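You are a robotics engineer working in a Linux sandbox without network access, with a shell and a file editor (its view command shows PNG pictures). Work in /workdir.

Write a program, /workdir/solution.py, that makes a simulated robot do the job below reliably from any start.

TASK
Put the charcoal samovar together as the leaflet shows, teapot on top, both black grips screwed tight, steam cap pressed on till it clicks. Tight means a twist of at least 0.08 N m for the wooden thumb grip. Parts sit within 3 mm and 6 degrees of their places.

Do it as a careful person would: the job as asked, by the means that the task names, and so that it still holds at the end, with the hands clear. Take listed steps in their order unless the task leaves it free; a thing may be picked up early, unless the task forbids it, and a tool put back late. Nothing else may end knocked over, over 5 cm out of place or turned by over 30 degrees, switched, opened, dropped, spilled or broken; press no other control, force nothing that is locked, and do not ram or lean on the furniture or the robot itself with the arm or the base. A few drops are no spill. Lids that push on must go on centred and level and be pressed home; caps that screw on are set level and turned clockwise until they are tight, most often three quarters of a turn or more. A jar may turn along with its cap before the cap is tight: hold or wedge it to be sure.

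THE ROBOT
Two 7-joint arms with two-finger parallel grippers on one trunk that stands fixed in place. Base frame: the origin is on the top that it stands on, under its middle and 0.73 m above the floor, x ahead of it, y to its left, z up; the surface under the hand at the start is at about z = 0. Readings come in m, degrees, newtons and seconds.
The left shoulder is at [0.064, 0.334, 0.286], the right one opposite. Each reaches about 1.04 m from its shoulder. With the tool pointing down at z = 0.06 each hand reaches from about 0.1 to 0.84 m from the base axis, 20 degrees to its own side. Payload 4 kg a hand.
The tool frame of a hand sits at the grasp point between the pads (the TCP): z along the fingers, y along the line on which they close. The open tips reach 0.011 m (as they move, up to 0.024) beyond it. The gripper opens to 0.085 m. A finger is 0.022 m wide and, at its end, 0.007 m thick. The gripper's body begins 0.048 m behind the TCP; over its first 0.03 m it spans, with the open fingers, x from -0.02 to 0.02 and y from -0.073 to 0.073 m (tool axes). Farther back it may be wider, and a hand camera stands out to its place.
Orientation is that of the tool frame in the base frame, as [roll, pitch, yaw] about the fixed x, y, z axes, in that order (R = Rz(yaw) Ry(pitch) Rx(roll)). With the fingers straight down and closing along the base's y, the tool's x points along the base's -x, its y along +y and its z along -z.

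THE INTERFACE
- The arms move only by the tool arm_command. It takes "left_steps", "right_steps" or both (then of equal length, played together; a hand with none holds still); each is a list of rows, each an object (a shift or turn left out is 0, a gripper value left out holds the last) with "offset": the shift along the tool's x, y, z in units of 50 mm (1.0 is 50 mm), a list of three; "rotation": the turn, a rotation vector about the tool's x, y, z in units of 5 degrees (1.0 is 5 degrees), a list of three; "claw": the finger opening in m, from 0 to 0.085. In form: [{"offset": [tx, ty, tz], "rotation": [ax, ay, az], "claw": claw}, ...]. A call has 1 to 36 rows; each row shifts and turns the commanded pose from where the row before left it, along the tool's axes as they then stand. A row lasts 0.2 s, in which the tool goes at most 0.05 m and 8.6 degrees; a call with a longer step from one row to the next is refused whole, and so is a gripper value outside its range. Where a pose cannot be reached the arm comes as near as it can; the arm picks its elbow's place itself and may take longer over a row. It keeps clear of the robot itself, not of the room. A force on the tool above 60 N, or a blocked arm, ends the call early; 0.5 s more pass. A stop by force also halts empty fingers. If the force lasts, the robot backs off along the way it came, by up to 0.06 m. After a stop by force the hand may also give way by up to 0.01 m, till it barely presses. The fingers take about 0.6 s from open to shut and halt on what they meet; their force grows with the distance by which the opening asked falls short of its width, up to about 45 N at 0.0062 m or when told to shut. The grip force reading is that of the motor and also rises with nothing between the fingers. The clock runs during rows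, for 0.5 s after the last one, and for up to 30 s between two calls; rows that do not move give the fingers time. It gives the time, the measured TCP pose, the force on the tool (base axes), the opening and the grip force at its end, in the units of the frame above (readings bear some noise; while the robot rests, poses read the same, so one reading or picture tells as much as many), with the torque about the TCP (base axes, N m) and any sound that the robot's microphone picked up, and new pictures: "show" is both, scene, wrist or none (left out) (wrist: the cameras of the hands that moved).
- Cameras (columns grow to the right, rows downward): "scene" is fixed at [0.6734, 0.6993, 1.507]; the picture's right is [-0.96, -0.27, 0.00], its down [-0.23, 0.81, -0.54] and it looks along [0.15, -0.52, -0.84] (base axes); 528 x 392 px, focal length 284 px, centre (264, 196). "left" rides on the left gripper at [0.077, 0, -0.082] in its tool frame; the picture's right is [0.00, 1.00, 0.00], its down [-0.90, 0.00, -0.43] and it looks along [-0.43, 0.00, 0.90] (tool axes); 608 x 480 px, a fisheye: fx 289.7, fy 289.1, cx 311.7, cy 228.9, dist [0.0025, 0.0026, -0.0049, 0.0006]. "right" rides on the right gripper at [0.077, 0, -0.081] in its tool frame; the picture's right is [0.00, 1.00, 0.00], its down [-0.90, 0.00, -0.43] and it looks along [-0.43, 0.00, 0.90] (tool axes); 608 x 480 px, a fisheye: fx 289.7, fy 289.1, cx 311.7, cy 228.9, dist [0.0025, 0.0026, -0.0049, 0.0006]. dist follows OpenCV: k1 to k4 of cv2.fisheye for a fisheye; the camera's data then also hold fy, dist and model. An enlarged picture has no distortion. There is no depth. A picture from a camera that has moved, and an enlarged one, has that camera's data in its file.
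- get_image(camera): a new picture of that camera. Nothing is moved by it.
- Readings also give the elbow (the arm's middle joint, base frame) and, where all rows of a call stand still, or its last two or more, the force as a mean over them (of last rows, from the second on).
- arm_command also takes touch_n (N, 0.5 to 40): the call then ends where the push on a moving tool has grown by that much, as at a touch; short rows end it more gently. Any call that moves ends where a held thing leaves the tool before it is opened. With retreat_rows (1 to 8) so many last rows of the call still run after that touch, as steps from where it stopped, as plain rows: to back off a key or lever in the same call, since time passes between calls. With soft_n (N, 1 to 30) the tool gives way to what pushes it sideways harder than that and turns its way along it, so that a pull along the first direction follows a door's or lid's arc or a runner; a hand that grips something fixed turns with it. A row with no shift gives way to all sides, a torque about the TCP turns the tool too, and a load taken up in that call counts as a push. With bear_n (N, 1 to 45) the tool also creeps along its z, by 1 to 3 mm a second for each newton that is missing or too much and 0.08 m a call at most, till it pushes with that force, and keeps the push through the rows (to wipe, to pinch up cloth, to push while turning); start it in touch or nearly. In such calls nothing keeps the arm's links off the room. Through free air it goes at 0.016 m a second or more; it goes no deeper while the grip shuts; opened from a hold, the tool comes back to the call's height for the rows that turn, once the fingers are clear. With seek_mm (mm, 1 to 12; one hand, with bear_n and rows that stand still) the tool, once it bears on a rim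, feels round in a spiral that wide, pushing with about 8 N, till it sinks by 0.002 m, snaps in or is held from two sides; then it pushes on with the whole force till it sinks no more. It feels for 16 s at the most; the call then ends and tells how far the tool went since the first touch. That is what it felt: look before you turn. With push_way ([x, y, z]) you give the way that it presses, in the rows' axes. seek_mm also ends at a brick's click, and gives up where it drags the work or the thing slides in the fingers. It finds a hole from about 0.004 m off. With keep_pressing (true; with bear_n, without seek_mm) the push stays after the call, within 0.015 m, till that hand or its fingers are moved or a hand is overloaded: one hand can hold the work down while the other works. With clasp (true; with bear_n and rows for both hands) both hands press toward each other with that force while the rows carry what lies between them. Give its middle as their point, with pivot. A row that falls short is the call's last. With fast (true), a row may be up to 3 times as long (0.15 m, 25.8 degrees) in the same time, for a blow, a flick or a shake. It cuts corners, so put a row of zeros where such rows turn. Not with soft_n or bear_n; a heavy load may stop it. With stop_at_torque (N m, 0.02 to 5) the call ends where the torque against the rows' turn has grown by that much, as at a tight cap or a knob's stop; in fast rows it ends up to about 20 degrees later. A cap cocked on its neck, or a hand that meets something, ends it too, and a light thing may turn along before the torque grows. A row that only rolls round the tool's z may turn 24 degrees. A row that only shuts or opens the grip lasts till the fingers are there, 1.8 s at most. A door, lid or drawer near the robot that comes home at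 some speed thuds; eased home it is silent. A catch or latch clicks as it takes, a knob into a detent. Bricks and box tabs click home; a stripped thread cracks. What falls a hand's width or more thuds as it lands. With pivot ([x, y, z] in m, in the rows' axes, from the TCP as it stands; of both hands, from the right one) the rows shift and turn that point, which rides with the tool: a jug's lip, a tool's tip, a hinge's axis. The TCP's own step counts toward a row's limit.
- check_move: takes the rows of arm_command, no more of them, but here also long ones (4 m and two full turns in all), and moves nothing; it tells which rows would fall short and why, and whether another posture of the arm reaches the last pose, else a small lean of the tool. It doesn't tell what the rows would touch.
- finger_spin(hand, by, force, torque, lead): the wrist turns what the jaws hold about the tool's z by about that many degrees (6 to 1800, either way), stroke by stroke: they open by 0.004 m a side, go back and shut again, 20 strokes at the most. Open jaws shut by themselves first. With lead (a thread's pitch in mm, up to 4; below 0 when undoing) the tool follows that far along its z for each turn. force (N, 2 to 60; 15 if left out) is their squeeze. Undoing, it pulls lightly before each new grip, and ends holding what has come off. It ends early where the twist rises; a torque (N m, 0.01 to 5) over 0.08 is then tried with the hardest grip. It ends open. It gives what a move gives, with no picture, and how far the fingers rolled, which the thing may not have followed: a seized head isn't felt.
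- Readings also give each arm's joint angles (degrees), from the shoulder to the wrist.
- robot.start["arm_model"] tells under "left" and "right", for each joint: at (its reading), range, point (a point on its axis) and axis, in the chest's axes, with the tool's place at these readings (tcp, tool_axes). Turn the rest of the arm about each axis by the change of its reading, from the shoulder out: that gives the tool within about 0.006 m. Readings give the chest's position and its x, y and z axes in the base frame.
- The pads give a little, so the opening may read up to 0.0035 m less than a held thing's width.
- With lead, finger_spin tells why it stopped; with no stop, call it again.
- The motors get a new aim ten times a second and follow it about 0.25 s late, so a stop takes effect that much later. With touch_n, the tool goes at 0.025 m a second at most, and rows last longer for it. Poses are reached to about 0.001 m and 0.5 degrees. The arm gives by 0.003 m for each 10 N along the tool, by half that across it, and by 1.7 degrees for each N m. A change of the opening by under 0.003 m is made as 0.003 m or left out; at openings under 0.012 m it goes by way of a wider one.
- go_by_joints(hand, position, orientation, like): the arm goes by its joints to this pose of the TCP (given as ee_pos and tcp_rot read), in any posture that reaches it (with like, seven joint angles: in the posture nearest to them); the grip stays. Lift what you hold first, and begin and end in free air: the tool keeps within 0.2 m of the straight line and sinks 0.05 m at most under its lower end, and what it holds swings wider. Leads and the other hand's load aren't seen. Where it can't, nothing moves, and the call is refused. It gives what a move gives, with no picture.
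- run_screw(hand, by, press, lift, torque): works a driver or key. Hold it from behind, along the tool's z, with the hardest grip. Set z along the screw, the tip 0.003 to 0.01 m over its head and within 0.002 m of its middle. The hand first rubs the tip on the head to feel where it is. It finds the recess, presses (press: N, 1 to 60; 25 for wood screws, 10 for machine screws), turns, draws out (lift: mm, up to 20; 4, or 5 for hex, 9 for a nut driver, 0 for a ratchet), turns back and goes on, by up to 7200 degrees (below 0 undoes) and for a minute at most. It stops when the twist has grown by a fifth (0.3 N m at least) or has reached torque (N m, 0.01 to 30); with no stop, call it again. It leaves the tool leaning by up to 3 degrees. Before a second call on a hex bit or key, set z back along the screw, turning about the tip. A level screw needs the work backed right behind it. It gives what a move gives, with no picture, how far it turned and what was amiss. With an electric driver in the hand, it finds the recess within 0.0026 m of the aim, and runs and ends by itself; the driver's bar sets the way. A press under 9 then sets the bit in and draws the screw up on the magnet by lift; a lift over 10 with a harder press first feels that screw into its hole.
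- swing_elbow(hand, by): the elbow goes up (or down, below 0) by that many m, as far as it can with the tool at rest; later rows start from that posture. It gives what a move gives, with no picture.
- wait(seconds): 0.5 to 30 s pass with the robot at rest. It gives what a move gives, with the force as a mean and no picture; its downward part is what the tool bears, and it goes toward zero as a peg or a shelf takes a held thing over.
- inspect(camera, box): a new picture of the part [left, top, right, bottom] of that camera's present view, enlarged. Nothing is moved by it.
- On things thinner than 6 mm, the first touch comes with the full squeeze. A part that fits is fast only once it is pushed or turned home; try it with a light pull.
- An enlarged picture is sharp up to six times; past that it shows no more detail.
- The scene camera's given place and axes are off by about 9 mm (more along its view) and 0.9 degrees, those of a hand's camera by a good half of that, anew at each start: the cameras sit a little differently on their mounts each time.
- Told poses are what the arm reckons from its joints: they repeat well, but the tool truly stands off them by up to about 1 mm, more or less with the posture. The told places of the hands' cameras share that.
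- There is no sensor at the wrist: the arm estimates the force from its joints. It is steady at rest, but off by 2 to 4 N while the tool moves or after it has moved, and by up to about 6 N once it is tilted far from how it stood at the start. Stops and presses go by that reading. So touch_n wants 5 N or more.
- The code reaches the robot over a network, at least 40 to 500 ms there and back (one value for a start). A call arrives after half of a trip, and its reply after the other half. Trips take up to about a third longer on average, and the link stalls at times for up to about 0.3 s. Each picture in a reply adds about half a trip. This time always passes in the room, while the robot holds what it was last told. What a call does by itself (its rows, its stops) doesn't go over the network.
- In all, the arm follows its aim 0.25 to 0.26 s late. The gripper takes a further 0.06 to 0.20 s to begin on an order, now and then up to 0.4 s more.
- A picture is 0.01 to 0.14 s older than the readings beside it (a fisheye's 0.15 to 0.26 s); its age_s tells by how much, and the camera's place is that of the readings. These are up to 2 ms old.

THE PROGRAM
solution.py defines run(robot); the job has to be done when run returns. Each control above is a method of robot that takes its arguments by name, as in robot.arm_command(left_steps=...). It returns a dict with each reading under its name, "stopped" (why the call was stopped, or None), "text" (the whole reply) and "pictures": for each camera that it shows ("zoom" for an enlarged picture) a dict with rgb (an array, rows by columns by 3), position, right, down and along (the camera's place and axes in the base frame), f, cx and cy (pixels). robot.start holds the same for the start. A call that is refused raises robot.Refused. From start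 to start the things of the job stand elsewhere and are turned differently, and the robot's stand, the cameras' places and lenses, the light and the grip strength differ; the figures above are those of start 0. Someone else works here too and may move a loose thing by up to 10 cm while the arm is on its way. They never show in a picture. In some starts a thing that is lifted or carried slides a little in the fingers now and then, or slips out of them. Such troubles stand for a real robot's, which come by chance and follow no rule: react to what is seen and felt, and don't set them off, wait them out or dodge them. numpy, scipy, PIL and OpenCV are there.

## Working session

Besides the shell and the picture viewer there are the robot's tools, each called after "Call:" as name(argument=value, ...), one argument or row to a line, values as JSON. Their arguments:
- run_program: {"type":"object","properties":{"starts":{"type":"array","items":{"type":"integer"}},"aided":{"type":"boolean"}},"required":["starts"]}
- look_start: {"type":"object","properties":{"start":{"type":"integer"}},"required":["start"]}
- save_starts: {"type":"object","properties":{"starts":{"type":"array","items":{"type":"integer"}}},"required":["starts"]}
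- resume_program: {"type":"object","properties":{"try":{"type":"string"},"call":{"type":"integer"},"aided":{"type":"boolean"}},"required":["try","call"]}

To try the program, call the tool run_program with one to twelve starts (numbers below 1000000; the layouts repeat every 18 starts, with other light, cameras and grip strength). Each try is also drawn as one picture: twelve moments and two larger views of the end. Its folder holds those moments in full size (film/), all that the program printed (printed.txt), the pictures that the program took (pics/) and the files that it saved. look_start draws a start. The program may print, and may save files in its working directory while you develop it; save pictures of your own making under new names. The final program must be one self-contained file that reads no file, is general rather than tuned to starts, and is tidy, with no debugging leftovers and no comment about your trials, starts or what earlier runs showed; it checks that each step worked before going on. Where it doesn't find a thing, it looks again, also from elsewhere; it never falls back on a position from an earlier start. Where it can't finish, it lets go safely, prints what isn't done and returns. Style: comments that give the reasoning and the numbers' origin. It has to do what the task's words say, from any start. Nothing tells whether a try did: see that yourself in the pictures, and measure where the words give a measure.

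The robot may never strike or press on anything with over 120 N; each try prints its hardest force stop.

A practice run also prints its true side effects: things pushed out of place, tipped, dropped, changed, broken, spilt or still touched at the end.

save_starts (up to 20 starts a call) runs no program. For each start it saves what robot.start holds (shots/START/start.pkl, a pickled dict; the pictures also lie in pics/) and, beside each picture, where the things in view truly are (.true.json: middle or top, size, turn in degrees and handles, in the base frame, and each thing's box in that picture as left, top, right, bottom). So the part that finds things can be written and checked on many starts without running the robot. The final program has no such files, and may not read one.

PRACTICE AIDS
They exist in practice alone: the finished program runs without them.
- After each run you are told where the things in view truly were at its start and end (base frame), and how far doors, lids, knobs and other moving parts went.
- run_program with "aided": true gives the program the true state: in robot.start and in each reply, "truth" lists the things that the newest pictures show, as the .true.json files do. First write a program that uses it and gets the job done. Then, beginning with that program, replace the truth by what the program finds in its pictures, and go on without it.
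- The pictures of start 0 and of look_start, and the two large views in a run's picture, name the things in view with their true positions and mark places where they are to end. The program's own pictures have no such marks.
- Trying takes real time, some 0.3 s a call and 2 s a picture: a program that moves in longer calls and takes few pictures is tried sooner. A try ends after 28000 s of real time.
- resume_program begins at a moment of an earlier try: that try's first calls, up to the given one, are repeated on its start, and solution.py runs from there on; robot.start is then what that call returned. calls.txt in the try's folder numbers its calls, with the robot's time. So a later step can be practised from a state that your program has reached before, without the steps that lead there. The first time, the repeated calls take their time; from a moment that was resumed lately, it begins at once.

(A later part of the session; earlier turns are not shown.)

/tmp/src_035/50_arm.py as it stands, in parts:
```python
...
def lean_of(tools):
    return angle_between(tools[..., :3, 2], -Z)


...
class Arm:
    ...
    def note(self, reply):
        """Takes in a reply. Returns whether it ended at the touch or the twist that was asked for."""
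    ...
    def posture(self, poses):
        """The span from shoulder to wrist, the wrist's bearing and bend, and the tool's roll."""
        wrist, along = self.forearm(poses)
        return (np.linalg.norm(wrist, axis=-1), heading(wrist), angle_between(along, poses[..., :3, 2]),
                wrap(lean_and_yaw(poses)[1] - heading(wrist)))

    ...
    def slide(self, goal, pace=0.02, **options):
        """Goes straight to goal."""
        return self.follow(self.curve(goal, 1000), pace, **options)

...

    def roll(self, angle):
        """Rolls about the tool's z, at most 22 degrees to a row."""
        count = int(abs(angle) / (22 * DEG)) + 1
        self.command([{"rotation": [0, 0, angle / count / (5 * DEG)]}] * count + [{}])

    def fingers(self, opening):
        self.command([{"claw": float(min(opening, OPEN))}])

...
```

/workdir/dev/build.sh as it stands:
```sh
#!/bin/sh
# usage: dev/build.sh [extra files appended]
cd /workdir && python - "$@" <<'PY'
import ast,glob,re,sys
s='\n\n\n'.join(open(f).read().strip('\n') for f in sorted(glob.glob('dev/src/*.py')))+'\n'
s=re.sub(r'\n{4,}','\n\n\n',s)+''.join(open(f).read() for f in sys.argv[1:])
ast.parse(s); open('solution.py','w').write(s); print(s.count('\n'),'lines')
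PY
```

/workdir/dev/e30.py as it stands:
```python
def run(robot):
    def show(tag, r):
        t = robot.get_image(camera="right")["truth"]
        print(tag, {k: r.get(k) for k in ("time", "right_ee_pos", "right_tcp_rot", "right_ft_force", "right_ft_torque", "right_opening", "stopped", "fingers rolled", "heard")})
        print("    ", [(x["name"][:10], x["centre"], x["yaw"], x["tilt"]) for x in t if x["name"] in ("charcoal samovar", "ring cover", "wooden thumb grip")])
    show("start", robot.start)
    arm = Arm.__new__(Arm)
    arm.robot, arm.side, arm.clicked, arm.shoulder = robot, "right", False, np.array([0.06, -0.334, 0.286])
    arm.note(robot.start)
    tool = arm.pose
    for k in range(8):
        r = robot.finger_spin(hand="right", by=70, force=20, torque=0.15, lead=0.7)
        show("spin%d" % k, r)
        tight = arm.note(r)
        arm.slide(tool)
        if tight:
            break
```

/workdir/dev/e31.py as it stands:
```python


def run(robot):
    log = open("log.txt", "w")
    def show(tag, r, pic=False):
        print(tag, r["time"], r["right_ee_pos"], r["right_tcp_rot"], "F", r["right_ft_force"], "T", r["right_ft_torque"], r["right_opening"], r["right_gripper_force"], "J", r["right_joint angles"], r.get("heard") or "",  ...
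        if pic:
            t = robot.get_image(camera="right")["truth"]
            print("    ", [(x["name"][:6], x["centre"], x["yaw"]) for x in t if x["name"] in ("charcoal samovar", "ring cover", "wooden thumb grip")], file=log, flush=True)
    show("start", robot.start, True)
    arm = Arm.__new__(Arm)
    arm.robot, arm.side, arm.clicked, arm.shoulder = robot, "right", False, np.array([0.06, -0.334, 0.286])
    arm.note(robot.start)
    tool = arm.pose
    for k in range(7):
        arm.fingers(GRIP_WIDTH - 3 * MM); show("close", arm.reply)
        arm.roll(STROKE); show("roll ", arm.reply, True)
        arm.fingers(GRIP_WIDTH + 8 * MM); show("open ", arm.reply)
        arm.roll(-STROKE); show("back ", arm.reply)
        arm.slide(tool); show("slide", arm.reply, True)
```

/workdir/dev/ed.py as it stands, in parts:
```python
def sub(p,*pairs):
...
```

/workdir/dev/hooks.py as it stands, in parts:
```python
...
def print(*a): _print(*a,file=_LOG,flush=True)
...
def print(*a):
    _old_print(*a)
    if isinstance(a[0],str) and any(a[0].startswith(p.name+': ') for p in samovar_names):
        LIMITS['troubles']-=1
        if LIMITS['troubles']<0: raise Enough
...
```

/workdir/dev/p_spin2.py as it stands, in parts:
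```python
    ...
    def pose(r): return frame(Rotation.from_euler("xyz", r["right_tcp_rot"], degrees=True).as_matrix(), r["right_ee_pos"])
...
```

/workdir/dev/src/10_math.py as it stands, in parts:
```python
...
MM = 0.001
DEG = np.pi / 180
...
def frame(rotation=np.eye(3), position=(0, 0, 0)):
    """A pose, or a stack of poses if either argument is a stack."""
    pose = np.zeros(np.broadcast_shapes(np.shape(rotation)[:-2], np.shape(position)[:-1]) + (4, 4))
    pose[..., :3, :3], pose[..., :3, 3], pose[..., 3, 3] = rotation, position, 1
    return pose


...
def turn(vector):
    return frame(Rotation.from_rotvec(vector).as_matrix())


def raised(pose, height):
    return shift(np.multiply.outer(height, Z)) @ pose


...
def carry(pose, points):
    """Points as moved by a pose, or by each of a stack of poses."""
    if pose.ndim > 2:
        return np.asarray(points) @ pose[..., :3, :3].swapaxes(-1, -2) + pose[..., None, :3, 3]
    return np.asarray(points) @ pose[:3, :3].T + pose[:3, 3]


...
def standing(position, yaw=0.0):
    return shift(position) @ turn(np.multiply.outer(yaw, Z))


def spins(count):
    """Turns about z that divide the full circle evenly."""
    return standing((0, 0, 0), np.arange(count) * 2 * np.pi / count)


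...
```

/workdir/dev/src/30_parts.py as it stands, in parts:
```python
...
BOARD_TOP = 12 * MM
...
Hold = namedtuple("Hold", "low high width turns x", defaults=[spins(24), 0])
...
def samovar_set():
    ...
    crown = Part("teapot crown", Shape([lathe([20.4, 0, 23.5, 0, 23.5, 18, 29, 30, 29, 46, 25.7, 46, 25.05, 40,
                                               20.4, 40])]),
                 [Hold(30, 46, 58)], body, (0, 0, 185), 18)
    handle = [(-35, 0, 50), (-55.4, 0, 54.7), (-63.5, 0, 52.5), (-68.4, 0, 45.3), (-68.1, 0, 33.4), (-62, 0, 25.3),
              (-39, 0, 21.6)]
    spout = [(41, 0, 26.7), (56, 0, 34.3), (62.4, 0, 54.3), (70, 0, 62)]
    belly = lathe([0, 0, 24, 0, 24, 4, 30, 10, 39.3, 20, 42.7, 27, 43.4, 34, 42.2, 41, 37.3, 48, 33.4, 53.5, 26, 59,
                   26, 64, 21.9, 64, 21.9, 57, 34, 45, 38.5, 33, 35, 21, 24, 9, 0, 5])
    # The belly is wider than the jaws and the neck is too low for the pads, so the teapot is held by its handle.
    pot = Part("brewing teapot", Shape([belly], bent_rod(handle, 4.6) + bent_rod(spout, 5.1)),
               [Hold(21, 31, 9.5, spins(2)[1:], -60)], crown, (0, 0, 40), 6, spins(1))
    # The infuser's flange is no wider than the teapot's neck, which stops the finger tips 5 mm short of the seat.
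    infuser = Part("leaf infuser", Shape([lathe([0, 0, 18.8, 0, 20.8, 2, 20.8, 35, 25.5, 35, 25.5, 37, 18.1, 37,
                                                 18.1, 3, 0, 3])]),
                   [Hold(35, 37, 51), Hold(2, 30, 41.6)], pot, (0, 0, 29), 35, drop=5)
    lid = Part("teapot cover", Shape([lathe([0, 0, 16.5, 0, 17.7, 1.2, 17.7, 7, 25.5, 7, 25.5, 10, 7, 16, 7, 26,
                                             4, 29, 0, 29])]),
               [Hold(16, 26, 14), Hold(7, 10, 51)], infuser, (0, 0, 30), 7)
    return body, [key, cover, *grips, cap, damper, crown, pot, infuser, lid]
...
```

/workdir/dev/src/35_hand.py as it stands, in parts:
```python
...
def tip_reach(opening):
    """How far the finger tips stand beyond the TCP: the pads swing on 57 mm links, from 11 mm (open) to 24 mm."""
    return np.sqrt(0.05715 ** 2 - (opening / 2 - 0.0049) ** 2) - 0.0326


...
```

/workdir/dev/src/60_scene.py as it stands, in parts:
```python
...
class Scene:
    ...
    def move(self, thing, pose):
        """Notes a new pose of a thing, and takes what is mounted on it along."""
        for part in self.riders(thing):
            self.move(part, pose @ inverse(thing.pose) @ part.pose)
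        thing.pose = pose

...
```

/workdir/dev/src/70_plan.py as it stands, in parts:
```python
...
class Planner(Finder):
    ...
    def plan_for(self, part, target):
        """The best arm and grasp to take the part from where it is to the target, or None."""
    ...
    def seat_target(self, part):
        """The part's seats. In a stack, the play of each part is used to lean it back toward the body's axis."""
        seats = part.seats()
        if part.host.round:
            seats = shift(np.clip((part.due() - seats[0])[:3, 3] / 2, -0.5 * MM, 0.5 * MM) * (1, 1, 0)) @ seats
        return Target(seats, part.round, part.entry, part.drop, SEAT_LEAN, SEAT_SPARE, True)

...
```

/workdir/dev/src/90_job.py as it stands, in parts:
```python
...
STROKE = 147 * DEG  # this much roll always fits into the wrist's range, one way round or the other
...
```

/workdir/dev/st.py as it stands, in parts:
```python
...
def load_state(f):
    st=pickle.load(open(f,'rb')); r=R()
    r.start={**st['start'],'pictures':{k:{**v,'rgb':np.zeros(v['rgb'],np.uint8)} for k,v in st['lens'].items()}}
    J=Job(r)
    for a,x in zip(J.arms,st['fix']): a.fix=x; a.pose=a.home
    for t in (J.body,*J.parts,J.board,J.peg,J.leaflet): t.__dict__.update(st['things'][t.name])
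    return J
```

```bash
cd /workdir; cat runs/048_start367/log.txt | sed 's/, /,/g'
```

```text
start 540.2 [0.4634,-0.2091,0.2183] [179.9,0.0,36.6] F [-2.6,-0.6,0.8] T [0.15,-0.26,-0.08] 0.0367 0.2 J [-18.2,29.4,-51.8,97.4,25.1,65.7,-4.1]  
     [('charco',[0.488,-0.152,0.112],-141.0),('ring c',[0.506,-0.176,0.184],-143.0),('wooden',[0.463,-0.209,0.198],112.0),('wooden',[0.55,-0.143,0.196],-179.0)]
close 542.0 [0.4633,-0.2091,0.2184] [-179.7,-0.1,36.7] F [-2.9,-0.8,1.0] T [0.23,-0.28,-0.14] 0.0228 21.3 J [-18.6,29.4,-52.0,97.4,24.8,65.6,-3.7]  
roll  544.8 [0.4634,-0.209,0.218] [179.9,0.2,-110.3] F [-3.7,-1.0,2.4] T [0.25,-0.15,-0.14] 0.0224 21.3 J [60.8,32.0,68.0,100.3,-31.8,69.8,-94.4]  
     [('charco',[0.488,-0.152,0.112],-141.0),('ring c',[0.508,-0.175,0.184],-143.0),('wooden',[0.464,-0.208,0.198],-34.0)]
open  546.3 [0.4636,-0.2091,0.2181] [179.9,0.2,-110.2] F [-1.8,-0.1,2.5] T [0.21,-0.14,-0.13] 0.0316 0.0 J [60.7,31.9,67.9,100.3,-31.7,69.7,-94.3]  
back  549.1 [0.4635,-0.2096,0.2186] [179.9,-0.1,36.9] F [-0.6,1.3,1.4] T [0.01,0.13,-0.11] 0.0316 0.0 J [-18.8,29.5,-52.6,97.6,25.5,65.6,-4.2]  
slide 550.8 [0.4634,-0.2093,0.2185] [179.9,-0.1,36.8] F [-0.6,1.4,1.4] T [0.01,0.13,-0.1] 0.0316 0.0 J [-18.7,29.5,-52.5,97.5,25.5,65.6,-4.2]  
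     [('charco',[0.488,-0.152,0.112],-141.0),('ring c',[0.508,-0.175,0.184],-143.0),('wooden',[0.464,-0.208,0.198],-34.0),('wooden',[0.552,-0.142,0.196],-179.0)]
close 552.4 [0.4632,-0.2092,0.2184] [179.9,-0.1,36.3] F [-1.2,1.6,1.1] T [-0.01,0.05,-0.09] 0.0228 17.1 J [-18.7,29.4,-52.4,97.6,25.4,65.6,-4.6]  
roll  555.3 [0.4637,-0.2086,0.2178] [179.9,0.3,-110.5] F [-0.4,1.6,0.8] T [-0.22,0.17,-0.14] 0.0228 16.1 J [60.8,32.1,68.1,100.4,-32.0,69.8,-94.4]  
     [('charco',[0.498,-0.152,0.113],-145.0),('ring c',[0.513,-0.177,0.189],-148.0),('wooden',[0.467,-0.206,0.202],168.0)]
open  557.2 [0.4655,-0.2075,0.2181] [-179.9,0.4,-110.5] F [-0.8,-0.2,1.2] T [0.13,0.06,-0.2] 0.0313 0.1 J [60.8,32.1,68.0,100.2,-32.1,69.6,-94.5]  
back  560.0 [0.4636,-0.209,0.2179] [-179.7,-0.2,36.5] F [-1.9,0.9,1.2] T [0.09,-0.08,-0.2] 0.0313 0.2 J [-19.1,29.7,-52.9,97.5,25.4,65.7,-4.3]  
slide 561.8 [0.4635,-0.2087,0.2179] [179.8,0.0,36.4] F [-1.8,0.8,1.4] T [0.02,-0.02,-0.18] 0.0313 0.0 J [-18.5,29.6,-52.6,97.5,25.6,65.7,-4.8]  
     [('charco',[0.5,-0.154,0.112],-145.0),('ring c',[0.517,-0.18,0.184],-154.0),('wooden',[0.468,-0.204,0.198],-118.0),('wooden',[0.566,-0.156,0.196],170.0)]
close 563.2 [0.4635,-0.2088,0.2179] [179.9,0.0,36.5] F [-2.3,1.3,1.5] T [-0.03,-0.01,-0.19] 0.0228 16.9 J [-18.6,29.6,-52.6,97.5,25.6,65.7,-4.7]  
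roll  566.0 [0.4652,-0.2073,0.2193] [-179.5,0.2,-110.7] F [4.0,3.6,1.0] T [-0.07,0.04,-0.15] 0.0228 16.5 J [61.5,32.1,68.6,100.3,-31.9,69.5,-95.0]  
     [('charco',[0.496,-0.157,0.114],-145.0),('ring c',[0.511,-0.184,0.187],-148.0),('wooden',[0.464,-0.213,0.199],96.0)]
open  567.9 [0.4655,-0.2072,0.2189] [-179.5,0.3,-110.8] F [0.2,1.5,0.5] T [-0.08,0.12,-0.15] 0.0316 0.0 J [61.3,32.0,68.4,100.3,-31.9,69.4,-95.1]  
back  570.7 [0.4634,-0.2095,0.2186] [179.6,0.3,36.4] F [-1.2,0.4,2.3] T [0.08,0.08,-0.12] 0.0316 0.1 J [-18.2,29.6,-52.3,97.2,25.7,66.2,-4.8]  
slide 572.5 [0.4633,-0.2087,0.2181] [-180.0,-0.2,36.8] F [-1.0,0.1,1.9] T [0.1,0.12,-0.12] 0.0316 0.1 J [-18.7,29.5,-52.5,97.6,25.4,65.5,-4.2]  
     [('charco',[0.5,-0.154,0.112],-145.0),('ring c',[0.517,-0.18,0.184],-152.0),('wooden',[0.468,-0.206,0.198],132.0),('wooden',[0.565,-0.154,0.196],172.0)]
close 574.1 [0.4634,-0.2086,0.2181] [-180.0,-0.2,36.8] F [-1.0,0.4,1.9] T [0.06,0.12,-0.11] 0.0228 17.0 J [-18.7,29.5,-52.5,97.6,25.4,65.4,-4.2]  
roll  576.9 [0.4653,-0.2076,0.2192] [-179.5,0.6,-110.6] F [2.8,3.2,1.3] T [0.04,-0.08,-0.29] 0.0228 16.4 J [61.2,31.7,68.3,100.5,-32.0,69.2,-94.7]  
     [('charco',[0.496,-0.156,0.114],-145.0),('ring c',[0.511,-0.184,0.187],-149.0),('wooden',[0.464,-0.212,0.199],-15.0)]
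open  578.8 [0.4653,-0.2075,0.2194] [-179.6,0.7,-110.5] F [-0.7,1.3,1.3] T [-0.05,0.03,-0.18] 0.0316 0.1 J [61.1,31.6,68.1,100.4,-31.9,69.3,-94.7]  
back  581.6 [0.4635,-0.2089,0.2184] [-180.0,-0.1,36.7] F [-3.3,-0.1,0.8] T [0.08,-0.31,-0.27] 0.0316 0.2 J [-18.9,29.6,-52.8,97.5,25.5,65.7,-4.3]  
slide 583.3 [0.4633,-0.2086,0.2184] [-179.9,-0.1,36.6] F [-3.2,0.1,1.2] T [0.05,-0.3,-0.26] 0.0316 0.1 J [-18.8,29.6,-52.7,97.5,25.4,65.7,-4.4]  
     [('charco',[0.5,-0.154,0.112],-145.0),('ring c',[0.517,-0.18,0.184],-152.0),('wooden',[0.468,-0.206,0.197],29.0),('wooden',[0.565,-0.154,0.196],172.0)]
close 584.7 [0.4633,-0.2086,0.2184] [-179.9,-0.1,36.6] F [-3.2,-0.1,1.1] T [0.09,-0.32,-0.26] 0.0228 17.2 J [-18.8,29.6,-52.7,97.4,25.4,65.7,-4.4]  
roll  587.5 [0.466,-0.2077,0.2191] [-179.6,0.5,-110.5] F [3.6,3.0,-0.4] T [0.11,-0.07,-0.27] 0.0228 16.9 J [61.1,32.0,68.4,100.2,-32.1,69.5,-94.6]  
     [('charco',[0.497,-0.156,0.114],-145.0),('ring c',[0.512,-0.184,0.187],-149.0),('wooden',[0.464,-0.213,0.198],-119.0)]
open  589.5 [0.4662,-0.2072,0.2187] [-179.6,0.6,-110.6] F [-0.4,1.0,0.2] T [-0.01,0.03,-0.27] 0.0316 0.1 J [61.1,31.9,68.2,100.3,-32.1,69.4,-94.7]  
back  592.3 [0.4636,-0.2091,0.2183] [179.7,0.0,36.8] F [-1.1,-1.0,2.3] T [0.41,-0.05,-0.13] 0.0316 0.0 J [-18.5,29.5,-52.4,97.6,25.7,65.7,-4.4]  
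slide 594.0 [0.4635,-0.2088,0.2182] [-179.8,-0.1,36.7] F [-0.9,-0.6,1.7] T [0.27,0.05,-0.16] 0.0316 0.0 J [-18.8,29.6,-52.5,97.5,25.2,65.6,-4.0]  
     [('charco',[0.5,-0.154,0.112],-145.0),('ring c',[0.517,-0.18,0.184],-152.0),('wooden',[0.468,-0.206,0.197],-92.0),('wooden',[0.565,-0.154,0.196],172.0)]
close 595.7 [0.4635,-0.2088,0.2181] [-179.8,-0.1,36.3] F [-1.2,0.0,1.7] T [0.22,0.08,-0.2] 0.0228 17.1 J [-18.7,29.5,-52.4,97.5,25.1,65.6,-4.4]  
roll  598.5 [0.4655,-0.2064,0.2193] [-179.8,0.6,-110.9] F [1.3,1.8,0.8] T [0.2,-0.37,-0.17] 0.0228 16.7 J [61.1,32.1,68.4,100.1,-32.3,69.8,-94.9]  
     [('charco',[0.497,-0.156,0.114],-145.0),('ring c',[0.511,-0.184,0.187],-149.0),('wooden',[0.464,-0.212,0.198],122.0)]
open  600.6 [0.4654,-0.2064,0.2194] [-179.9,0.6,-110.8] F [-1.7,0.6,0.5] T [0.17,-0.15,-0.3] 0.0316 0.1 J [60.9,32.0,68.2,100.1,-32.2,69.8,-94.9]  
back  603.4 [0.4631,-0.2089,0.2179] [-179.9,0.0,36.5] F [-1.2,1.8,0.4] T [-0.16,-0.08,-0.16] 0.0316 0.0 J [-18.7,29.6,-52.6,97.4,25.4,65.8,-4.4]  
slide 605.1 [0.463,-0.2085,0.2179] [-179.9,0.0,36.4] F [-1.3,1.6,0.4] T [-0.14,-0.09,-0.16] 0.0316 0.2 J [-18.6,29.6,-52.5,97.4,25.3,65.8,-4.5]  
     [('charco',[0.5,-0.154,0.112],-145.0),('ring c',[0.517,-0.18,0.184],-153.0),('wooden',[0.468,-0.205,0.197],-178.0),('wooden',[0.566,-0.155,0.196],171.0)]
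close 606.9 [0.4632,-0.2094,0.2187] [-179.9,0.0,36.4] F [-1.2,2.1,0.5] T [-0.25,-0.11,-0.19] 0.0224 16.7 J [-18.7,29.6,-52.5,97.3,25.3,65.9,-4.3]  
roll  609.7 [0.4656,-0.2076,0.2188] [-179.4,0.5,-110.6] F [1.4,4.1,0.3] T [-0.15,-0.37,-0.13] 0.0224 17.1 J [61.4,31.9,68.5,100.5,-32.1,69.2,-94.7]  
     [('charco',[0.496,-0.157,0.114],-145.0),('ring c',[0.511,-0.184,0.186],-148.0),('wooden',[0.464,-0.213,0.197],36.0)]
open  611.6 [0.466,-0.2079,0.2191] [-179.5,0.5,-110.5] F [-2.8,2.3,-0.2] T [-0.21,-0.22,-0.17] 0.0316 0.0 J [61.1,31.9,68.3,100.3,-32.0,69.4,-94.7]  
back  614.4 [0.4635,-0.2096,0.2184] [-179.9,0.0,36.6] F [-1.0,1.6,1.0] T [-0.03,-0.07,-0.12] 0.0316 0.0 J [-18.8,29.6,-52.5,97.4,25.3,65.8,-4.2]  
slide 616.1 [0.4633,-0.2084,0.2184] [179.7,0.1,36.5] F [-1.3,1.0,1.1] T [0.16,-0.03,-0.17] 0.0316 0.1 J [-18.1,29.4,-52.2,97.4,25.6,65.9,-4.8]  
     [('charco',[0.5,-0.154,0.112],-145.0),('ring c',[0.516,-0.18,0.184],-151.0),('wooden',[0.468,-0.206,0.197],65.0),('wooden',[0.565,-0.154,0.196],172.0)]
```

```bash
cd /workdir
cat > dev/e32.py <<'EOF'


def run(robot):
    log = open("log.txt", "w")
    arm = Arm.__new__(Arm)
    arm.robot, arm.side, arm.clicked, arm.shoulder = robot, "right", False, np.array([0.06, -0.334, 0.286])
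    arm.note(robot.start)
    arm.slide(raised(arm.pose, 45 * MM))
    def show():
        r = arm.reply
        print("%.1f roll %4.0f" % (r["time"], arm.posture(arm.pose)[3] / DEG), np.round(r["right_joint angles"]).astype(int), r["right_elbow"], file=log, flush=True)
    for where in (None, (0.62, -0.1, 0.3), (0.42, -0.05, 0.3)):
        if where:
            arm.slide(frame(arm.pose[:3, :3], where))
        print("at", arm.pose[:3, 3], file=log)
        show()
        for step, n in ((-20, 6), (20, 13), (-20, 7)):
            for _ in range(n):
                arm.roll(step * DEG)
                show()
EOF
dev/build.sh dev/e32.py
```

```text
2148 lines
```

Call:
resume_program(
  try="046_start367",
  call=233,
  aided=true,
)

```text
start 367: the program ran to its end; ended at 643 s after 81 calls; force stops 0; side effects: none; picture: runs/049_start367/film.png
truly, at the start (base frame, m): charcoal samovar middle [0.488, -0.152, 0.112], turned -141.0 degrees; tap key middle [0.658, -0.022, 0.042], turned -120.0 degrees; ring cover middle [0.636, -0.306, 0.025], turned 133.0 degrees; chimney damper middle [0.674, -0.468, 0.025], turned 66.0 degrees; teapot crown middle [0.235, 0.14, 0.035], turned -166.0 degrees; brewing teapot middle [0.315, -0.023, 0.045], turned 155.0 degrees; leaf infuser middle [0.44, 0.216, 0.031], turned -135.0 degrees; teapot cover middle [0.548, 0.053, 0.027], turned 76.0 degrees; wooden thumb grip middle [0.803, -0.21, 0.025], turned 106.0 degrees; wooden thumb grip middle [0.866, -0.277, 0.025], turned 174.0 degrees; steam cap middle [0.723, -0.101, 0.021], turned -95.0 degrees; samovar board middle [0.515, -0.097, 0.018], turned 133.0 degrees; samovar leaflet middle [0.447, -0.474, 0.133], turned 130.0 degrees
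truly, at the end (base frame, m): charcoal samovar middle [0.488, -0.152, 0.112], turned -141.0 degrees; tap key middle [0.444, -0.098, 0.12], turned -141.0 degrees; ring cover middle [0.506, -0.176, 0.184], turned -143.0 degrees; chimney damper middle [0.674, -0.468, 0.025], turned 66.0 degrees; teapot crown middle [0.235, 0.14, 0.035], turned -166.0 degrees; brewing teapot middle [0.315, -0.023, 0.045], turned 155.0 degrees; leaf infuser middle [0.44, 0.217, 0.031], turned -135.0 degrees; teapot cover middle [0.548, 0.053, 0.027], turned 76.0 degrees; wooden thumb grip middle [0.463, -0.209, 0.198], turned 112.0 degrees; wooden thumb grip middle [0.55, -0.143, 0.196], turned -179.0 degrees; steam cap middle [0.723, -0.101, 0.021], turned -95.0 degrees; samovar board middle [0.515, -0.097, 0.018], turned 133.0 degrees
```

```bash
cd /workdir; cat $(ls -d runs/*_start367 | tail -1)/log.txt
```

```text
at [ 0.4638 -0.2094  0.2628]
542.3 roll   20 [-20  27 -55  92  22  73  -2] [0.2321, -0.4019, 0.663]
543.4 roll   40 [-27  34 -70  92  32  77   9] [0.2599, -0.4411, 0.6389]
544.6 roll   60 [-29  42 -83  92  42  84  20] [0.298, -0.4771, 0.6]
545.7 roll   80 [-29  52 -96  92  52  93  31] [0.3419, -0.4991, 0.5489]
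547.0 roll  100 [ -28   57 -101   92   56   98   47] [0.3621, -0.5049, 0.5221]
548.2 roll  120 [ -26   61 -106   92   60  103   63] [0.381, -0.5039, 0.4941]
549.5 roll  140 [ -25   65 -112   92   63  108   80] [0.3989, -0.5009, 0.468]
550.6 roll  120 [ -28   56 -100   92   55   97   67] [0.358, -0.503, 0.527]
551.7 roll  100 [-30  46 -89  92  46  87  56] [0.314, -0.4881, 0.5821]
552.9 roll   80 [-28  37 -75  92  36  80  46] [0.2731, -0.455, 0.626]
554.0 roll   60 [-23  29 -60  92  26  74  35] [0.2419, -0.416, 0.6561]
555.2 roll   40 [-15  24 -45  92  18  71  23] [0.22, -0.38, 0.6719]
556.3 roll   20 [ -5  21 -30  93  10  70  10] [0.2041, -0.35, 0.681]
557.5 roll   -0 [  5  19 -16  93   5  69  -4] [0.194, -0.325, 0.685]
558.7 roll  -20 [ 16  18  -1  93   0  69 -20] [0.1849, -0.3007, 0.6862]
559.9 roll  -40 [ 26  18  13  94  -4  69 -35] [0.1781, -0.277, 0.6859]
561.0 roll  -60 [ 37  18  28  94  -9  69 -50] [0.1729, -0.2528, 0.6839]
562.2 roll  -81 [ 48  20  43  95 -15  71 -65] [0.1669, -0.2229, 0.679]
563.4 roll -100 [ 57  24  59  95 -22  73 -78] [0.1642, -0.1859, 0.6669]
564.5 roll -120 [ 64  31  74  95 -30  78 -88] [0.1671, -0.136, 0.6438]
565.7 roll -100 [ 57  24  59  95 -22  73 -77] [0.1651, -0.184, 0.6661]
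566.9 roll  -80 [ 48  20  44  95 -15  70 -64] [0.166, -0.2231, 0.679]
568.0 roll  -60 [ 37  19  28  94  -9  70 -50] [0.1729, -0.252, 0.684]
569.2 roll  -40 [ 27  18  14  94  -4  69 -35] [0.178, -0.2771, 0.6861]
570.5 roll  -20 [ 15  18  -1  93   0  69 -20] [0.1859, -0.301, 0.6861]
571.7 roll   -0 [  5  19 -15  93   5  69  -4] [0.193, -0.323, 0.685]
572.9 roll   20 [ -5  21 -30  93  11  70  10] [0.204, -0.3491, 0.6812]
at [ 0.6202 -0.1     0.3005]
576.4 roll   14 [ 14  46 -25  41  17  95   7] [0.3539, -0.2632, 0.58]
577.6 roll   34 [ 10  48 -40  41  29  97  22] [0.369, -0.2841, 0.5679]
578.9 roll   54 [  8  49 -45  41  33  98  40] [0.3738, -0.2911, 0.5629]
580.1 roll   74 [  7  50 -51  41  37  99  58] [0.3799, -0.2971, 0.5568]
581.4 roll   94 [  6  52 -56  41  41 100  77] [0.386, -0.3031, 0.551]
582.6 roll  114 [  5  53 -61  42  45 101  95] [0.3918, -0.309, 0.544]
583.9 roll  134 [  4  54 -66  41  50 102 114] [0.3979, -0.3131, 0.5349]
585.1 roll  114 [  7  51 -53  41  39 100  98] [0.3829, -0.299, 0.554]
586.3 roll   94 [ 10  48 -39  41  28  97  82] [0.3679, -0.2832, 0.5689]
587.5 roll   74 [ 14  46 -25  41  17  95  67] [0.3529, -0.264, 0.58]
588.7 roll   54 [ 19  44 -10  42   6  94  52] [0.34, -0.2409, 0.587]
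589.9 roll   34 [24 44  4 42 -3 94 36] [0.3302, -0.2178, 0.589]
591.1 roll   14 [ 29  44  19  43 -14  95  21] [0.3209, -0.1931, 0.5859]
592.3 roll   -6 [ 34  45  34  43 -24  96   6] [0.314, -0.1679, 0.579]
593.5 roll  -26 [ 36  46  40  44 -28  97 -12] [0.3121, -0.1579, 0.576]
594.8 roll  -46 [ 37  47  46  44 -32  98 -31] [0.3118, -0.148, 0.5691]
596.1 roll  -65 [ 39  48  51  44 -36  99 -49] [0.3109, -0.1389, 0.5651]
597.3 roll  -86 [ 40  49  56  44 -40 100 -68] [0.311, -0.1289, 0.5581]
598.6 roll -106 [ 41  50  62  44 -44 102 -86] [0.3119, -0.1201, 0.5501]
599.8 roll -126 [  42   52   67   44  -48  103 -105] [0.3131, -0.1128, 0.542]
601.0 roll -106 [ 39  49  53  43 -38 100 -88] [0.313, -0.135, 0.5601]
602.2 roll  -86 [ 35  46  39  43 -27  97 -73] [0.314, -0.1589, 0.575]
603.4 roll  -66 [ 30  44  24  43 -17  95 -57] [0.3191, -0.1839, 0.5839]
604.6 roll  -46 [ 26  44  10  42  -7  94 -42] [0.3261, -0.209, 0.5881]
605.8 roll  -26 [ 20  44  -6  42   4  94 -27] [0.3368, -0.2351, 0.588]
607.0 roll   -6 [ 16  45 -20  42  14  95 -12] [0.3491, -0.2561, 0.5829]
608.1 roll   14 [ 11  47 -34  42  25  96   4] [0.362, -0.2769, 0.5739]
at [ 0.4204 -0.0495  0.2997]
611.9 roll   -2 [ 13  26 -38  81  16  79 -15] [0.234, -0.297, 0.6669]
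613.0 roll   18 [  5  30 -55  81  25  82  -3] [0.2681, -0.3209, 0.651]
614.2 roll   38 [ -1  37 -71  80  35  86   9] [0.3071, -0.3439, 0.626]
615.3 roll   59 [ -3  45 -85  81  45  93  21] [0.351, -0.357, 0.588]
616.5 roll   79 [ -3  49 -91  81  49  96  37] [0.371, -0.3591, 0.5677]
617.8 roll   99 [ -3  53 -97  80  54 101  53] [0.3909, -0.358, 0.5441]
619.0 roll  119 [  -2   57 -102   80   58  105   70] [0.4081, -0.353, 0.5221]
620.1 roll   98 [ -3  48 -90  80  49  96  57] [0.3682, -0.357, 0.5709]
621.3 roll   79 [ -2  40 -76  80  38  89  46] [0.325, -0.3493, 0.612]
622.4 roll   58 [  2  33 -62  80  29  83  34] [0.2831, -0.331, 0.6431]
623.6 roll   39 [  9  28 -46  80  20  80  22] [0.2492, -0.308, 0.6612]
624.7 roll   19 [ 17  24 -31  81  12  78   8] [0.2229, -0.286, 0.671]
625.9 roll   -1 [ 27  22 -15  81   6  77  -6] [0.2009, -0.2639, 0.6768]
627.1 roll  -21 [ 37  21  -1  82   0  77 -21] [0.1829, -0.2441, 0.6792]
628.2 roll  -41 [ 47  21  14  82  -5  77 -36] [0.1669, -0.224, 0.6788]
629.4 roll  -61 [ 57  22  29  83 -11  78 -51] [0.151, -0.1991, 0.6749]
630.6 roll  -82 [ 67  24  45  83 -17  79 -65] [0.135, -0.171, 0.6681]
631.8 roll -101 [ 75  28  60  84 -25  82 -78] [0.121, -0.135, 0.6539]
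632.9 roll -121 [ 81  35  76  84 -34  87 -89] [0.109, -0.0909, 0.629]
634.1 roll -141 [  83   43   89   84  -43   94 -101] [0.107, -0.044, 0.591]
635.2 roll -121 [ 81  34  75  84 -34  87 -90] [0.109, -0.0921, 0.6291]
636.4 roll -101 [ 75  28  60  84 -25  82 -78] [0.121, -0.135, 0.6541]
637.6 roll  -81 [ 67  24  44  83 -17  80 -65] [0.137, -0.1709, 0.6679]
638.8 roll  -61 [ 57  22  29  82 -11  78 -51] [0.1521, -0.1979, 0.675]
640.0 roll  -41 [ 47  21  14  82  -5  77 -36] [0.1669, -0.222, 0.6779]
641.2 roll  -22 [ 37  21   0  82   0  77 -21] [0.183, -0.2429, 0.6789]
642.4 roll   -1 [ 27  22 -16  82   6  77  -6] [0.2001, -0.2642, 0.6767]
```

```bash
cd /workdir
python - <<'EOF'
s=open('dev/e31.py').read()
s=s.replace('arm.roll(STROKE)','arm.slide(tool @ turn(Z * STROKE))').replace('        arm.roll(-STROKE); show("back ", arm.reply)\n','').replace('show("slide", arm.reply, True)','show("slide", arm.reply)')
s=s.replace('; show("close", arm.reply)','').replace('; show("open ", arm.reply)','')
s+='''    for k in range(8):
        r = robot.finger_spin(hand="right", by=70, force=20, torque=0.15, lead=0.7)
        show("spin%d %s" % (k, r["fingers rolled"]), r, True)
        tight = arm.note(r)
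        arm.slide(tool)
        if tight:
            break
'''
open('dev/e33.py','w').write(s)
EOF
dev/build.sh dev/e33.py
```

```text
2154 lines
```

Call:
resume_program(
  try="046_start367",
  call=233,
  aided=true,
)

```text
start 367: the program ran to its end; ended at 654 s after 39 calls; force stops 0; side effects: none; picture: runs/050_start367/film.png
truly, at the start (base frame, m): charcoal samovar middle [0.488, -0.152, 0.112], turned -141.0 degrees; tap key middle [0.658, -0.022, 0.042], turned -120.0 degrees; ring cover middle [0.636, -0.306, 0.025], turned 133.0 degrees; chimney damper middle [0.674, -0.468, 0.025], turned 66.0 degrees; teapot crown middle [0.235, 0.14, 0.035], turned -166.0 degrees; brewing teapot middle [0.315, -0.023, 0.045], turned 155.0 degrees; leaf infuser middle [0.44, 0.216, 0.031], turned -135.0 degrees; teapot cover middle [0.548, 0.053, 0.027], turned 76.0 degrees; wooden thumb grip middle [0.803, -0.21, 0.025], turned 106.0 degrees; wooden thumb grip middle [0.866, -0.277, 0.025], turned 174.0 degrees; steam cap middle [0.723, -0.101, 0.021], turned -95.0 degrees; samovar board middle [0.515, -0.097, 0.018], turned 133.0 degrees; samovar leaflet middle [0.447, -0.474, 0.133], turned 130.0 degrees
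truly, at the end (base frame, m): charcoal samovar middle [0.488, -0.152, 0.112], turned -141.0 degrees; tap key middle [0.444, -0.098, 0.12], turned -141.0 degrees; ring cover middle [0.507, -0.176, 0.184], turned -145.0 degrees; chimney damper middle [0.674, -0.468, 0.025], turned 66.0 degrees; teapot crown middle [0.235, 0.14, 0.035], turned -166.0 degrees; brewing teapot middle [0.315, -0.023, 0.045], turned 155.0 degrees; leaf infuser middle [0.44, 0.216, 0.031], turned -135.0 degrees; teapot cover middle [0.548, 0.053, 0.027], turned 76.0 degrees; wooden thumb grip middle [0.463, -0.208, 0.196], turned 111.0 degrees; wooden thumb grip middle [0.552, -0.144, 0.196], turned 179.0 degrees; steam cap middle [0.723, -0.101, 0.021], turned -95.0 degrees; samovar board middle [0.515, -0.097, 0.018], turned 133.0 degrees; samovar leaflet middle [0.447, -0.474, 0.133], turned 130.0 degrees
```

```bash
cd /workdir; cat $(ls -d runs/*_start367 | tail -1)/log.txt | sed 's/, /,/g' | cut -c1-200
```

```text
start 540.2 [0.4634,-0.2091,0.2183] [179.9,0.0,36.6] F [-2.6,-0.6,0.8] T [0.15,-0.26,-0.08] 0.0367 0.2 J [-18.2,29.4,-51.8,97.4,25.1,65.7,-4.1]  
     [('charco',[0.488,-0.152,0.112],-141.0),('ring c',[0.506,-0.176,0.184],-143.0),('wooden',[0.463,-0.209,0.198],112.0),('wooden',[0.55,-0.143,0.196],-179.0)]
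roll  547.5 [0.4638,-0.2096,0.2181] [-179.9,-0.1,-110.2] F [-1.6,-0.9,2.3] T [0.24,-0.02,-0.28] 0.0228 21.3 J [5.8,21.3,-14.7,98.4,6.2,61.1,-132.6]  
     [('charco',[0.488,-0.152,0.112],-141.0),('ring c',[0.508,-0.176,0.184],-143.0),('wooden',[0.464,-0.209,0.198],-34.0)]
slide 554.5 [0.4636,-0.2091,0.218] [179.8,-0.1,36.7] F [-1.7,1.4,0.7] T [0.01,-0.12,-0.12] 0.0316 0.0 J [-17.9,29.1,-51.3,97.6,24.9,65.3,-3.8]  
roll  561.3 [0.4636,-0.2094,0.218] [179.8,-0.2,-110.6] F [-2.0,0.2,0.6] T [0.12,-0.08,-0.17] 0.0228 16.3 J [4.8,21.6,-16.0,98.0,6.6,61.6,-133.6]  
     [('charco',[0.488,-0.152,0.112],-141.0),('ring c',[0.507,-0.176,0.184],-142.0),('wooden',[0.464,-0.21,0.198],179.0)]
slide 568.5 [0.4636,-0.2095,0.2184] [179.5,0.1,36.8] F [-2.3,-0.3,0.6] T [0.25,-0.22,-0.21] 0.0316 0.1 J [-17.6,29.0,-51.0,97.5,25.0,65.6,-3.8]  
roll  575.3 [0.4635,-0.2092,0.218] [179.9,-0.1,-110.4] F [-1.7,-0.1,1.9] T [0.08,0.01,-0.13] 0.0228 16.9 J [6.1,21.3,-14.2,98.2,5.8,61.3,-132.6]  
     [('charco',[0.488,-0.152,0.112],-141.0),('ring c',[0.508,-0.176,0.184],-143.0),('wooden',[0.464,-0.209,0.197],32.0)]
slide 582.2 [0.4637,-0.2093,0.2183] [179.8,-0.3,36.3] F [-2.6,-0.4,1.5] T [0.21,-0.22,-0.2] 0.0316 0.1 J [-18.0,28.8,-51.1,97.8,24.6,65.0,-3.8]  
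roll  589.1 [0.4633,-0.2092,0.2181] [-179.8,-0.1,-110.0] F [-1.0,0.9,-0.5] T [-0.02,-0.14,-0.24] 0.0228 21.4 J [5.8,21.2,-14.8,98.4,6.2,61.1,-132.5]  
     [('charco',[0.488,-0.152,0.112],-141.0),('ring c',[0.507,-0.176,0.184],-143.0),('wooden',[0.464,-0.209,0.197],-115.0)]
slide 596.0 [0.4636,-0.2092,0.2185] [-179.9,0.0,36.0] F [-1.4,2.0,1.6] T [-0.12,-0.08,-0.09] 0.0316 0.1 J [-18.2,29.3,-51.6,97.4,24.8,65.6,-4.3]  
roll  602.7 [0.4632,-0.2092,0.2183] [-179.9,0.0,-110.2] F [-1.3,3.1,0.8] T [-0.5,-0.05,-0.22] 0.0228 17.2 J [5.2,21.3,-15.5,98.4,6.3,61.1,-132.9]  
     [('charco',[0.488,-0.152,0.112],-141.0),('ring c',[0.508,-0.176,0.184],-143.0),('wooden',[0.463,-0.209,0.197],98.0)]
slide 609.8 [0.4637,-0.2093,0.2186] [179.9,-0.1,36.4] F [-2.9,1.4,0.4] T [-0.16,-0.37,-0.16] 0.0316 0.0 J [-17.6,28.8,-50.6,97.5,24.3,65.3,-3.5]  
roll  616.7 [0.4633,-0.209,0.2184] [179.8,0.0,-110.4] F [-2.1,1.2,1.0] T [-0.01,-0.15,-0.17] 0.0228 17.0 J [5.8,21.3,-14.5,98.2,5.8,61.4,-132.5]  
     [('charco',[0.488,-0.152,0.112],-141.0),('ring c',[0.508,-0.176,0.184],-143.0),('wooden',[0.463,-0.209,0.196],-48.0)]
slide 623.6 [0.4637,-0.2092,0.2181] [179.7,0.0,36.8] F [-0.8,-0.3,1.7] T [0.25,-0.03,-0.08] 0.0316 0.1 J [-17.6,28.9,-50.8,97.5,24.7,65.4,-3.5]  
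roll  630.5 [0.4632,-0.2091,0.2178] [179.7,0.0,-110.6] F [-2.4,0.9,2.6] T [0.11,-0.17,-0.03] 0.0228 21.2 J [5.9,21.4,-14.4,98.2,5.7,61.4,-132.6]  
     [('charco',[0.488,-0.152,0.112],-141.0),('ring c',[0.508,-0.176,0.184],-143.0),('wooden',[0.463,-0.209,0.196],165.0)]
slide 637.5 [0.4635,-0.2095,0.2182] [179.8,-0.2,36.6] F [-2.7,0.0,1.9] T [0.01,-0.2,-0.21] 0.0316 0.0 J [-17.6,28.7,-50.5,97.7,24.3,65.0,-3.3]  
spin0 41.0 651.5 [0.4635,-0.2073,0.2178] [-179.8,-0.1,19.1] F [0.0,0.1,-1.3] T [0.04,0.11,-0.08] 0.0333 0.1 J [-13.0,26.4,-42.6,97.6,19.4,63.5,-16.4]  the twist at the wrist rose to the torque asked f
     [('charco',[0.488,-0.152,0.112],-141.0),('ring c',[0.507,-0.176,0.184],-145.0),('wooden',[0.463,-0.208,0.196],111.0),('wooden',[0.552,-0.144,0.196],179.0)]
```

```bash
cd /workdir; export OMP_NUM_THREADS=1; cat > /tmp/e3.py <<'EOF'
exec(open('dev/ed.py').read())
sub('50_arm.py',(('    def roll(self, angle):','    def fingers(self'),''))
sub('90_job.py',('''            arm.roll(STROKE)
''','''            # The elbow swings along with a roll. In a fast one it would pull the tool aside and tip the samovar.
            arm.slide(tool @ turn(Z * STROKE))
'''),('''            arm.roll(-STROKE)
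''',''))
sub('30_parts.py',('''so the teapot is held by its handle.
''','''so the teapot is held by its handle, with
    # the camera over its belly. Where no wrist can turn that way, the spout serves in the same manner.
'''),('[Hold(21, 31, 9.5, spins(2)[1:], -60)], crown, (0, 0, 40), 6, spins(1))','''[Hold(21, 31, 9.5, spins(2)[1:], -60), Hold(33, 43, 10.2, spins(1), 58)],
               crown, (0, 0, 40), 6, spins(1))'''))
EOF
python /tmp/e3.py; awk 'length>120 {print FILENAME":"FNR": "length}' dev/src/*.py; dev/build.sh
cat > dev/t31.py <<'EOF'
exec(open('dev/st.py').read())
J=load_state('runs/044_start115/state_455_brewing_teapot.pkl')
for xy in ((0.519,-0.181),(0.45,-0.05)):
  for yaw in (-180,-160,-150,-147,-141,-120,-90,-45,0,45,90,135):
    J.move(J.body, standing((*xy,BOARD_TOP),yaw*DEG))
    p=J.plan_for(J.pot,J.seat_target(J.pot))
    print(xy,yaw,None if not p else (p.arm.side,round(p.cost,2),p.width,round(lean_of(J.pot.pose@p.grasp)/DEG),np.round(carry(p.grasp,[0,0,tip_reach(p.width)])*1e3)))
EOF
python dev/t31.py; grep -n "" runs/046_start366/calls.txt | sed -n '560,700p' | awk '{printf "%s %s %s; ", substr($1,1,3), $2, substr($4,1,7)}'
```

```text
2125 lines
(0.519, -0.181) -180 ('right', np.float64(2.16), np.float64(0.0095), 0, array([-60.,   0.,  19.]))
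(0.519, -0.181) -160 ('right', np.float64(2.52), np.float64(0.010199999999999999), 0, array([58.,  0., 31.]))
(0.519, -0.181) -150 ('right', np.float64(2.52), np.float64(0.010199999999999999), 0, array([58.,  0., 31.]))
(0.519, -0.181) -147 ('right', np.float64(2.28), np.float64(0.0095), 10, array([-61.,   0.,  19.]))
(0.519, -0.181) -141 ('right', np.float64(2.09), np.float64(0.0095), 0, array([-60.,   0.,  19.]))
(0.519, -0.181) -120 ('right', np.float64(1.69), np.float64(0.0095), 0, array([-60.,   0.,  19.]))
(0.519, -0.181) -90 ('right', np.float64(1.32), np.float64(0.0095), 0, array([-60.,   0.,  19.]))
(0.519, -0.181) -45 ('right', np.float64(1.18), np.float64(0.0095), 0, array([-60.,   0.,  19.]))
(0.519, -0.181) 0 ('right', np.float64(1.18), np.float64(0.0095), 0, array([-60.,   0.,  19.]))
(0.519, -0.181) 45 ('right', np.float64(1.18), np.float64(0.0095), 0, array([-60.,   0.,  19.]))
(0.519, -0.181) 90 ('right', np.float64(1.18), np.float64(0.0095), 0, array([-60.,   0.,  19.]))
(0.519, -0.181) 135 ('right', np.float64(1.41), np.float64(0.0095), 0, array([-60.,   0.,  19.]))
(0.45, -0.05) -180 ('right', np.float64(2.83), np.float64(0.010199999999999999), 10, array([57.,  0., 31.]))
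(0.45, -0.05) -160 ('right', np.float64(2.71), np.float64(0.010199999999999999), 10, array([57.,  0., 31.]))
(0.45, -0.05) -150 ('right', np.float64(2.55), np.float64(0.010199999999999999), 0, array([58.,  0., 31.]))
(0.45, -0.05) -147 ('right', np.float64(2.53), np.float64(0.010199999999999999), 0, array([58.,  0., 31.]))
(0.45, -0.05) -141 ('right', np.float64(2.53), np.float64(0.010199999999999999), 0, array([58.,  0., 31.]))
(0.45, -0.05) -120 ('right', np.float64(2.73), np.float64(0.010199999999999999), 10, array([57.,  0., 31.]))
(0.45, -0.05) -90 ('right', np.float64(2.72), np.float64(0.010199999999999999), 10, array([57.,  0., 31.]))
(0.45, -0.05) -45 ('right', np.float64(2.69), np.float64(0.010199999999999999), 0, array([58.,  0., 31.]))
(0.45, -0.05) 0 ('right', np.float64(3.52), np.float64(0.010199999999999999), 10, array([57.,  0., 31.]))
(0.45, -0.05) 45 ('left', np.float64(2.56), np.float64(0.010199999999999999), 0, array([58.,  0., 31.]))
(0.45, -0.05) 90 ('left', np.float64(2.54), np.float64(0.010199999999999999), 0, array([58.,  0., 31.]))
(0.45, -0.05) 135 ('right', np.float64(2.63), np.float64(0.010199999999999999), 0, array([58.,  0., 31.]))
560 1232.2 arm_com; 561 1232.6 inspect; 562 1234.6 get_ima; 563 1235.4 check_m; 564 1237.8 arm_com; 565 1238.1 inspect; 566 1238.7 get_ima; 567 1240.5 get_ima; 568 1241.3 check_m; 569 1243.4 arm_com; 570 1243.8 inspect; 571 1244.4 get_ima; 572 1246.4 get_ima; 573 1247.3 check_m; 574 1251.3 arm_com; 575 1251.8 check_m; 576 1256.4 arm_com; 577 1256.8 inspect; 578 1257.8 check_m; 579 1263.6 arm_com; 580 1265.1 arm_com; 581 1268.7 arm_com; 582 1270.0 arm_com; 583 1271.3 arm_com; 584 1273.6 arm_com; 585 1275.1 arm_com; 586 1275.8 check_m; 587 1278.6 arm_com; 588 1279.0 inspect; 589 1279.6 get_ima; 590 1280.5 get_ima; 591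 1281.3 check_m; 592 1284.4 arm_com; 593 1284.8 inspect; 594 1286.6 get_ima; 595 1287.3 check_m; 596 1289.4 arm_com; 597 1289.8 inspect; 598 1291.7 get_ima; 599 1292.5 check_m; 600 1300.3 arm_com; 601 1300.7 inspect; 602 1302.5 get_ima; 603 1303.2 check_m; 604 1305.4 arm_com; 605 1305.8 inspect; 606 1307.6 get_ima; 607 1308.4 check_m; 608 1312.0 arm_com; 609 1312.5 inspect; 610 1314.6 get_ima; 611 1315.5 check_m; 612 1317.8 arm_com; 613 1318.2 inspect; 614 1318.8 get_ima; 615 1320.6 get_ima; 616 1321.5 check_m; 617 1324.6 arm_com; 618 1325.1 inspect; 619 1326.2 get_ima; 620 1327.0 check_m; 621 1330.6 arm_com; 622 1331.0 inspect; 623 1331.6 get_ima; 624 1333.6 get_ima; 625 1334.8 check_m; 626 1337.6 arm_com; 627 1338.0 inspect; 628 1338.6 get_ima; 629 1340.8 check_m; 630 1343.3 arm_com; 631 1343.8 inspect; 632 1345.0 check_m; 633 1349.3 arm_com; 634 1350.6 arm_com; 635 1354.1 arm_com; 636 1355.6 arm_com; 637 1357.1 arm_com; 638 1359.6 arm_com; 639 1361.1 arm_com; 640 1361.9 check_m; 641 1364.0 arm_com; 642 1364.4 inspect; 643 1365.4 get_ima; 644 1366.2 check_m; 645 1369.3 arm_com; 646 1369.8 inspect; 647 1371.7 get_ima; 648 1372.4 check_m; 649 1375.1 arm_com; 650 1375.5 inspect; 651 1377.4 get_ima; 652 1378.2 check_m; 653 1383.3 arm_com; 654 1388.4 arm_com; 655 1388.8 inspect; 656 1389.4 get_ima; 657 1391.4 get_ima; 658 1392.3 check_m; 659 1395.0 arm_com; 660 1395.5 inspect; 661 1397.6 get_ima; 662 1398.4 check_m; 663 1400.9 arm_com; 664 1401.3 inspect; 665 1403.3 get_ima; 666 1404.1 check_m; 667 1406.4 arm_com; 668 1406.8 inspect; 669 1409.0 get_ima; 670 1409.9 check_m; 671 1414.6 arm_com; 672 1415.1 check_m; 673 1419.2 arm_com; 674 1419.7 inspect; 675 1420.9 check_m; 676 1423.0 arm_com; 677 1424.5 arm_com; 678 1428.3 arm_com; 679 1429.9 arm_com; 680 1431.2 arm_com; 681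 1433.7 arm_com; 682 1435.2 arm_com; 683 1435.9 check_m; 684 1438.3 arm_com; 685 1438.8 inspect; 686 1440.0 check_m; 687 1442.4 arm_com; 688 1442.8 inspect; 689 1445.2 check_m; 690 1447.3 arm_com; 691 1447.7 inspect; 692 1448.4 check_m; 693 1451.0 arm_com; 694 1451.4 inspect; 695 1452.8 check_m; 696 1456.5 arm_com; 697 1456.9 inspect; 698 1459.8 arm_com; 699 1464.2 arm_com; 700 1465.7 arm_com; 
```

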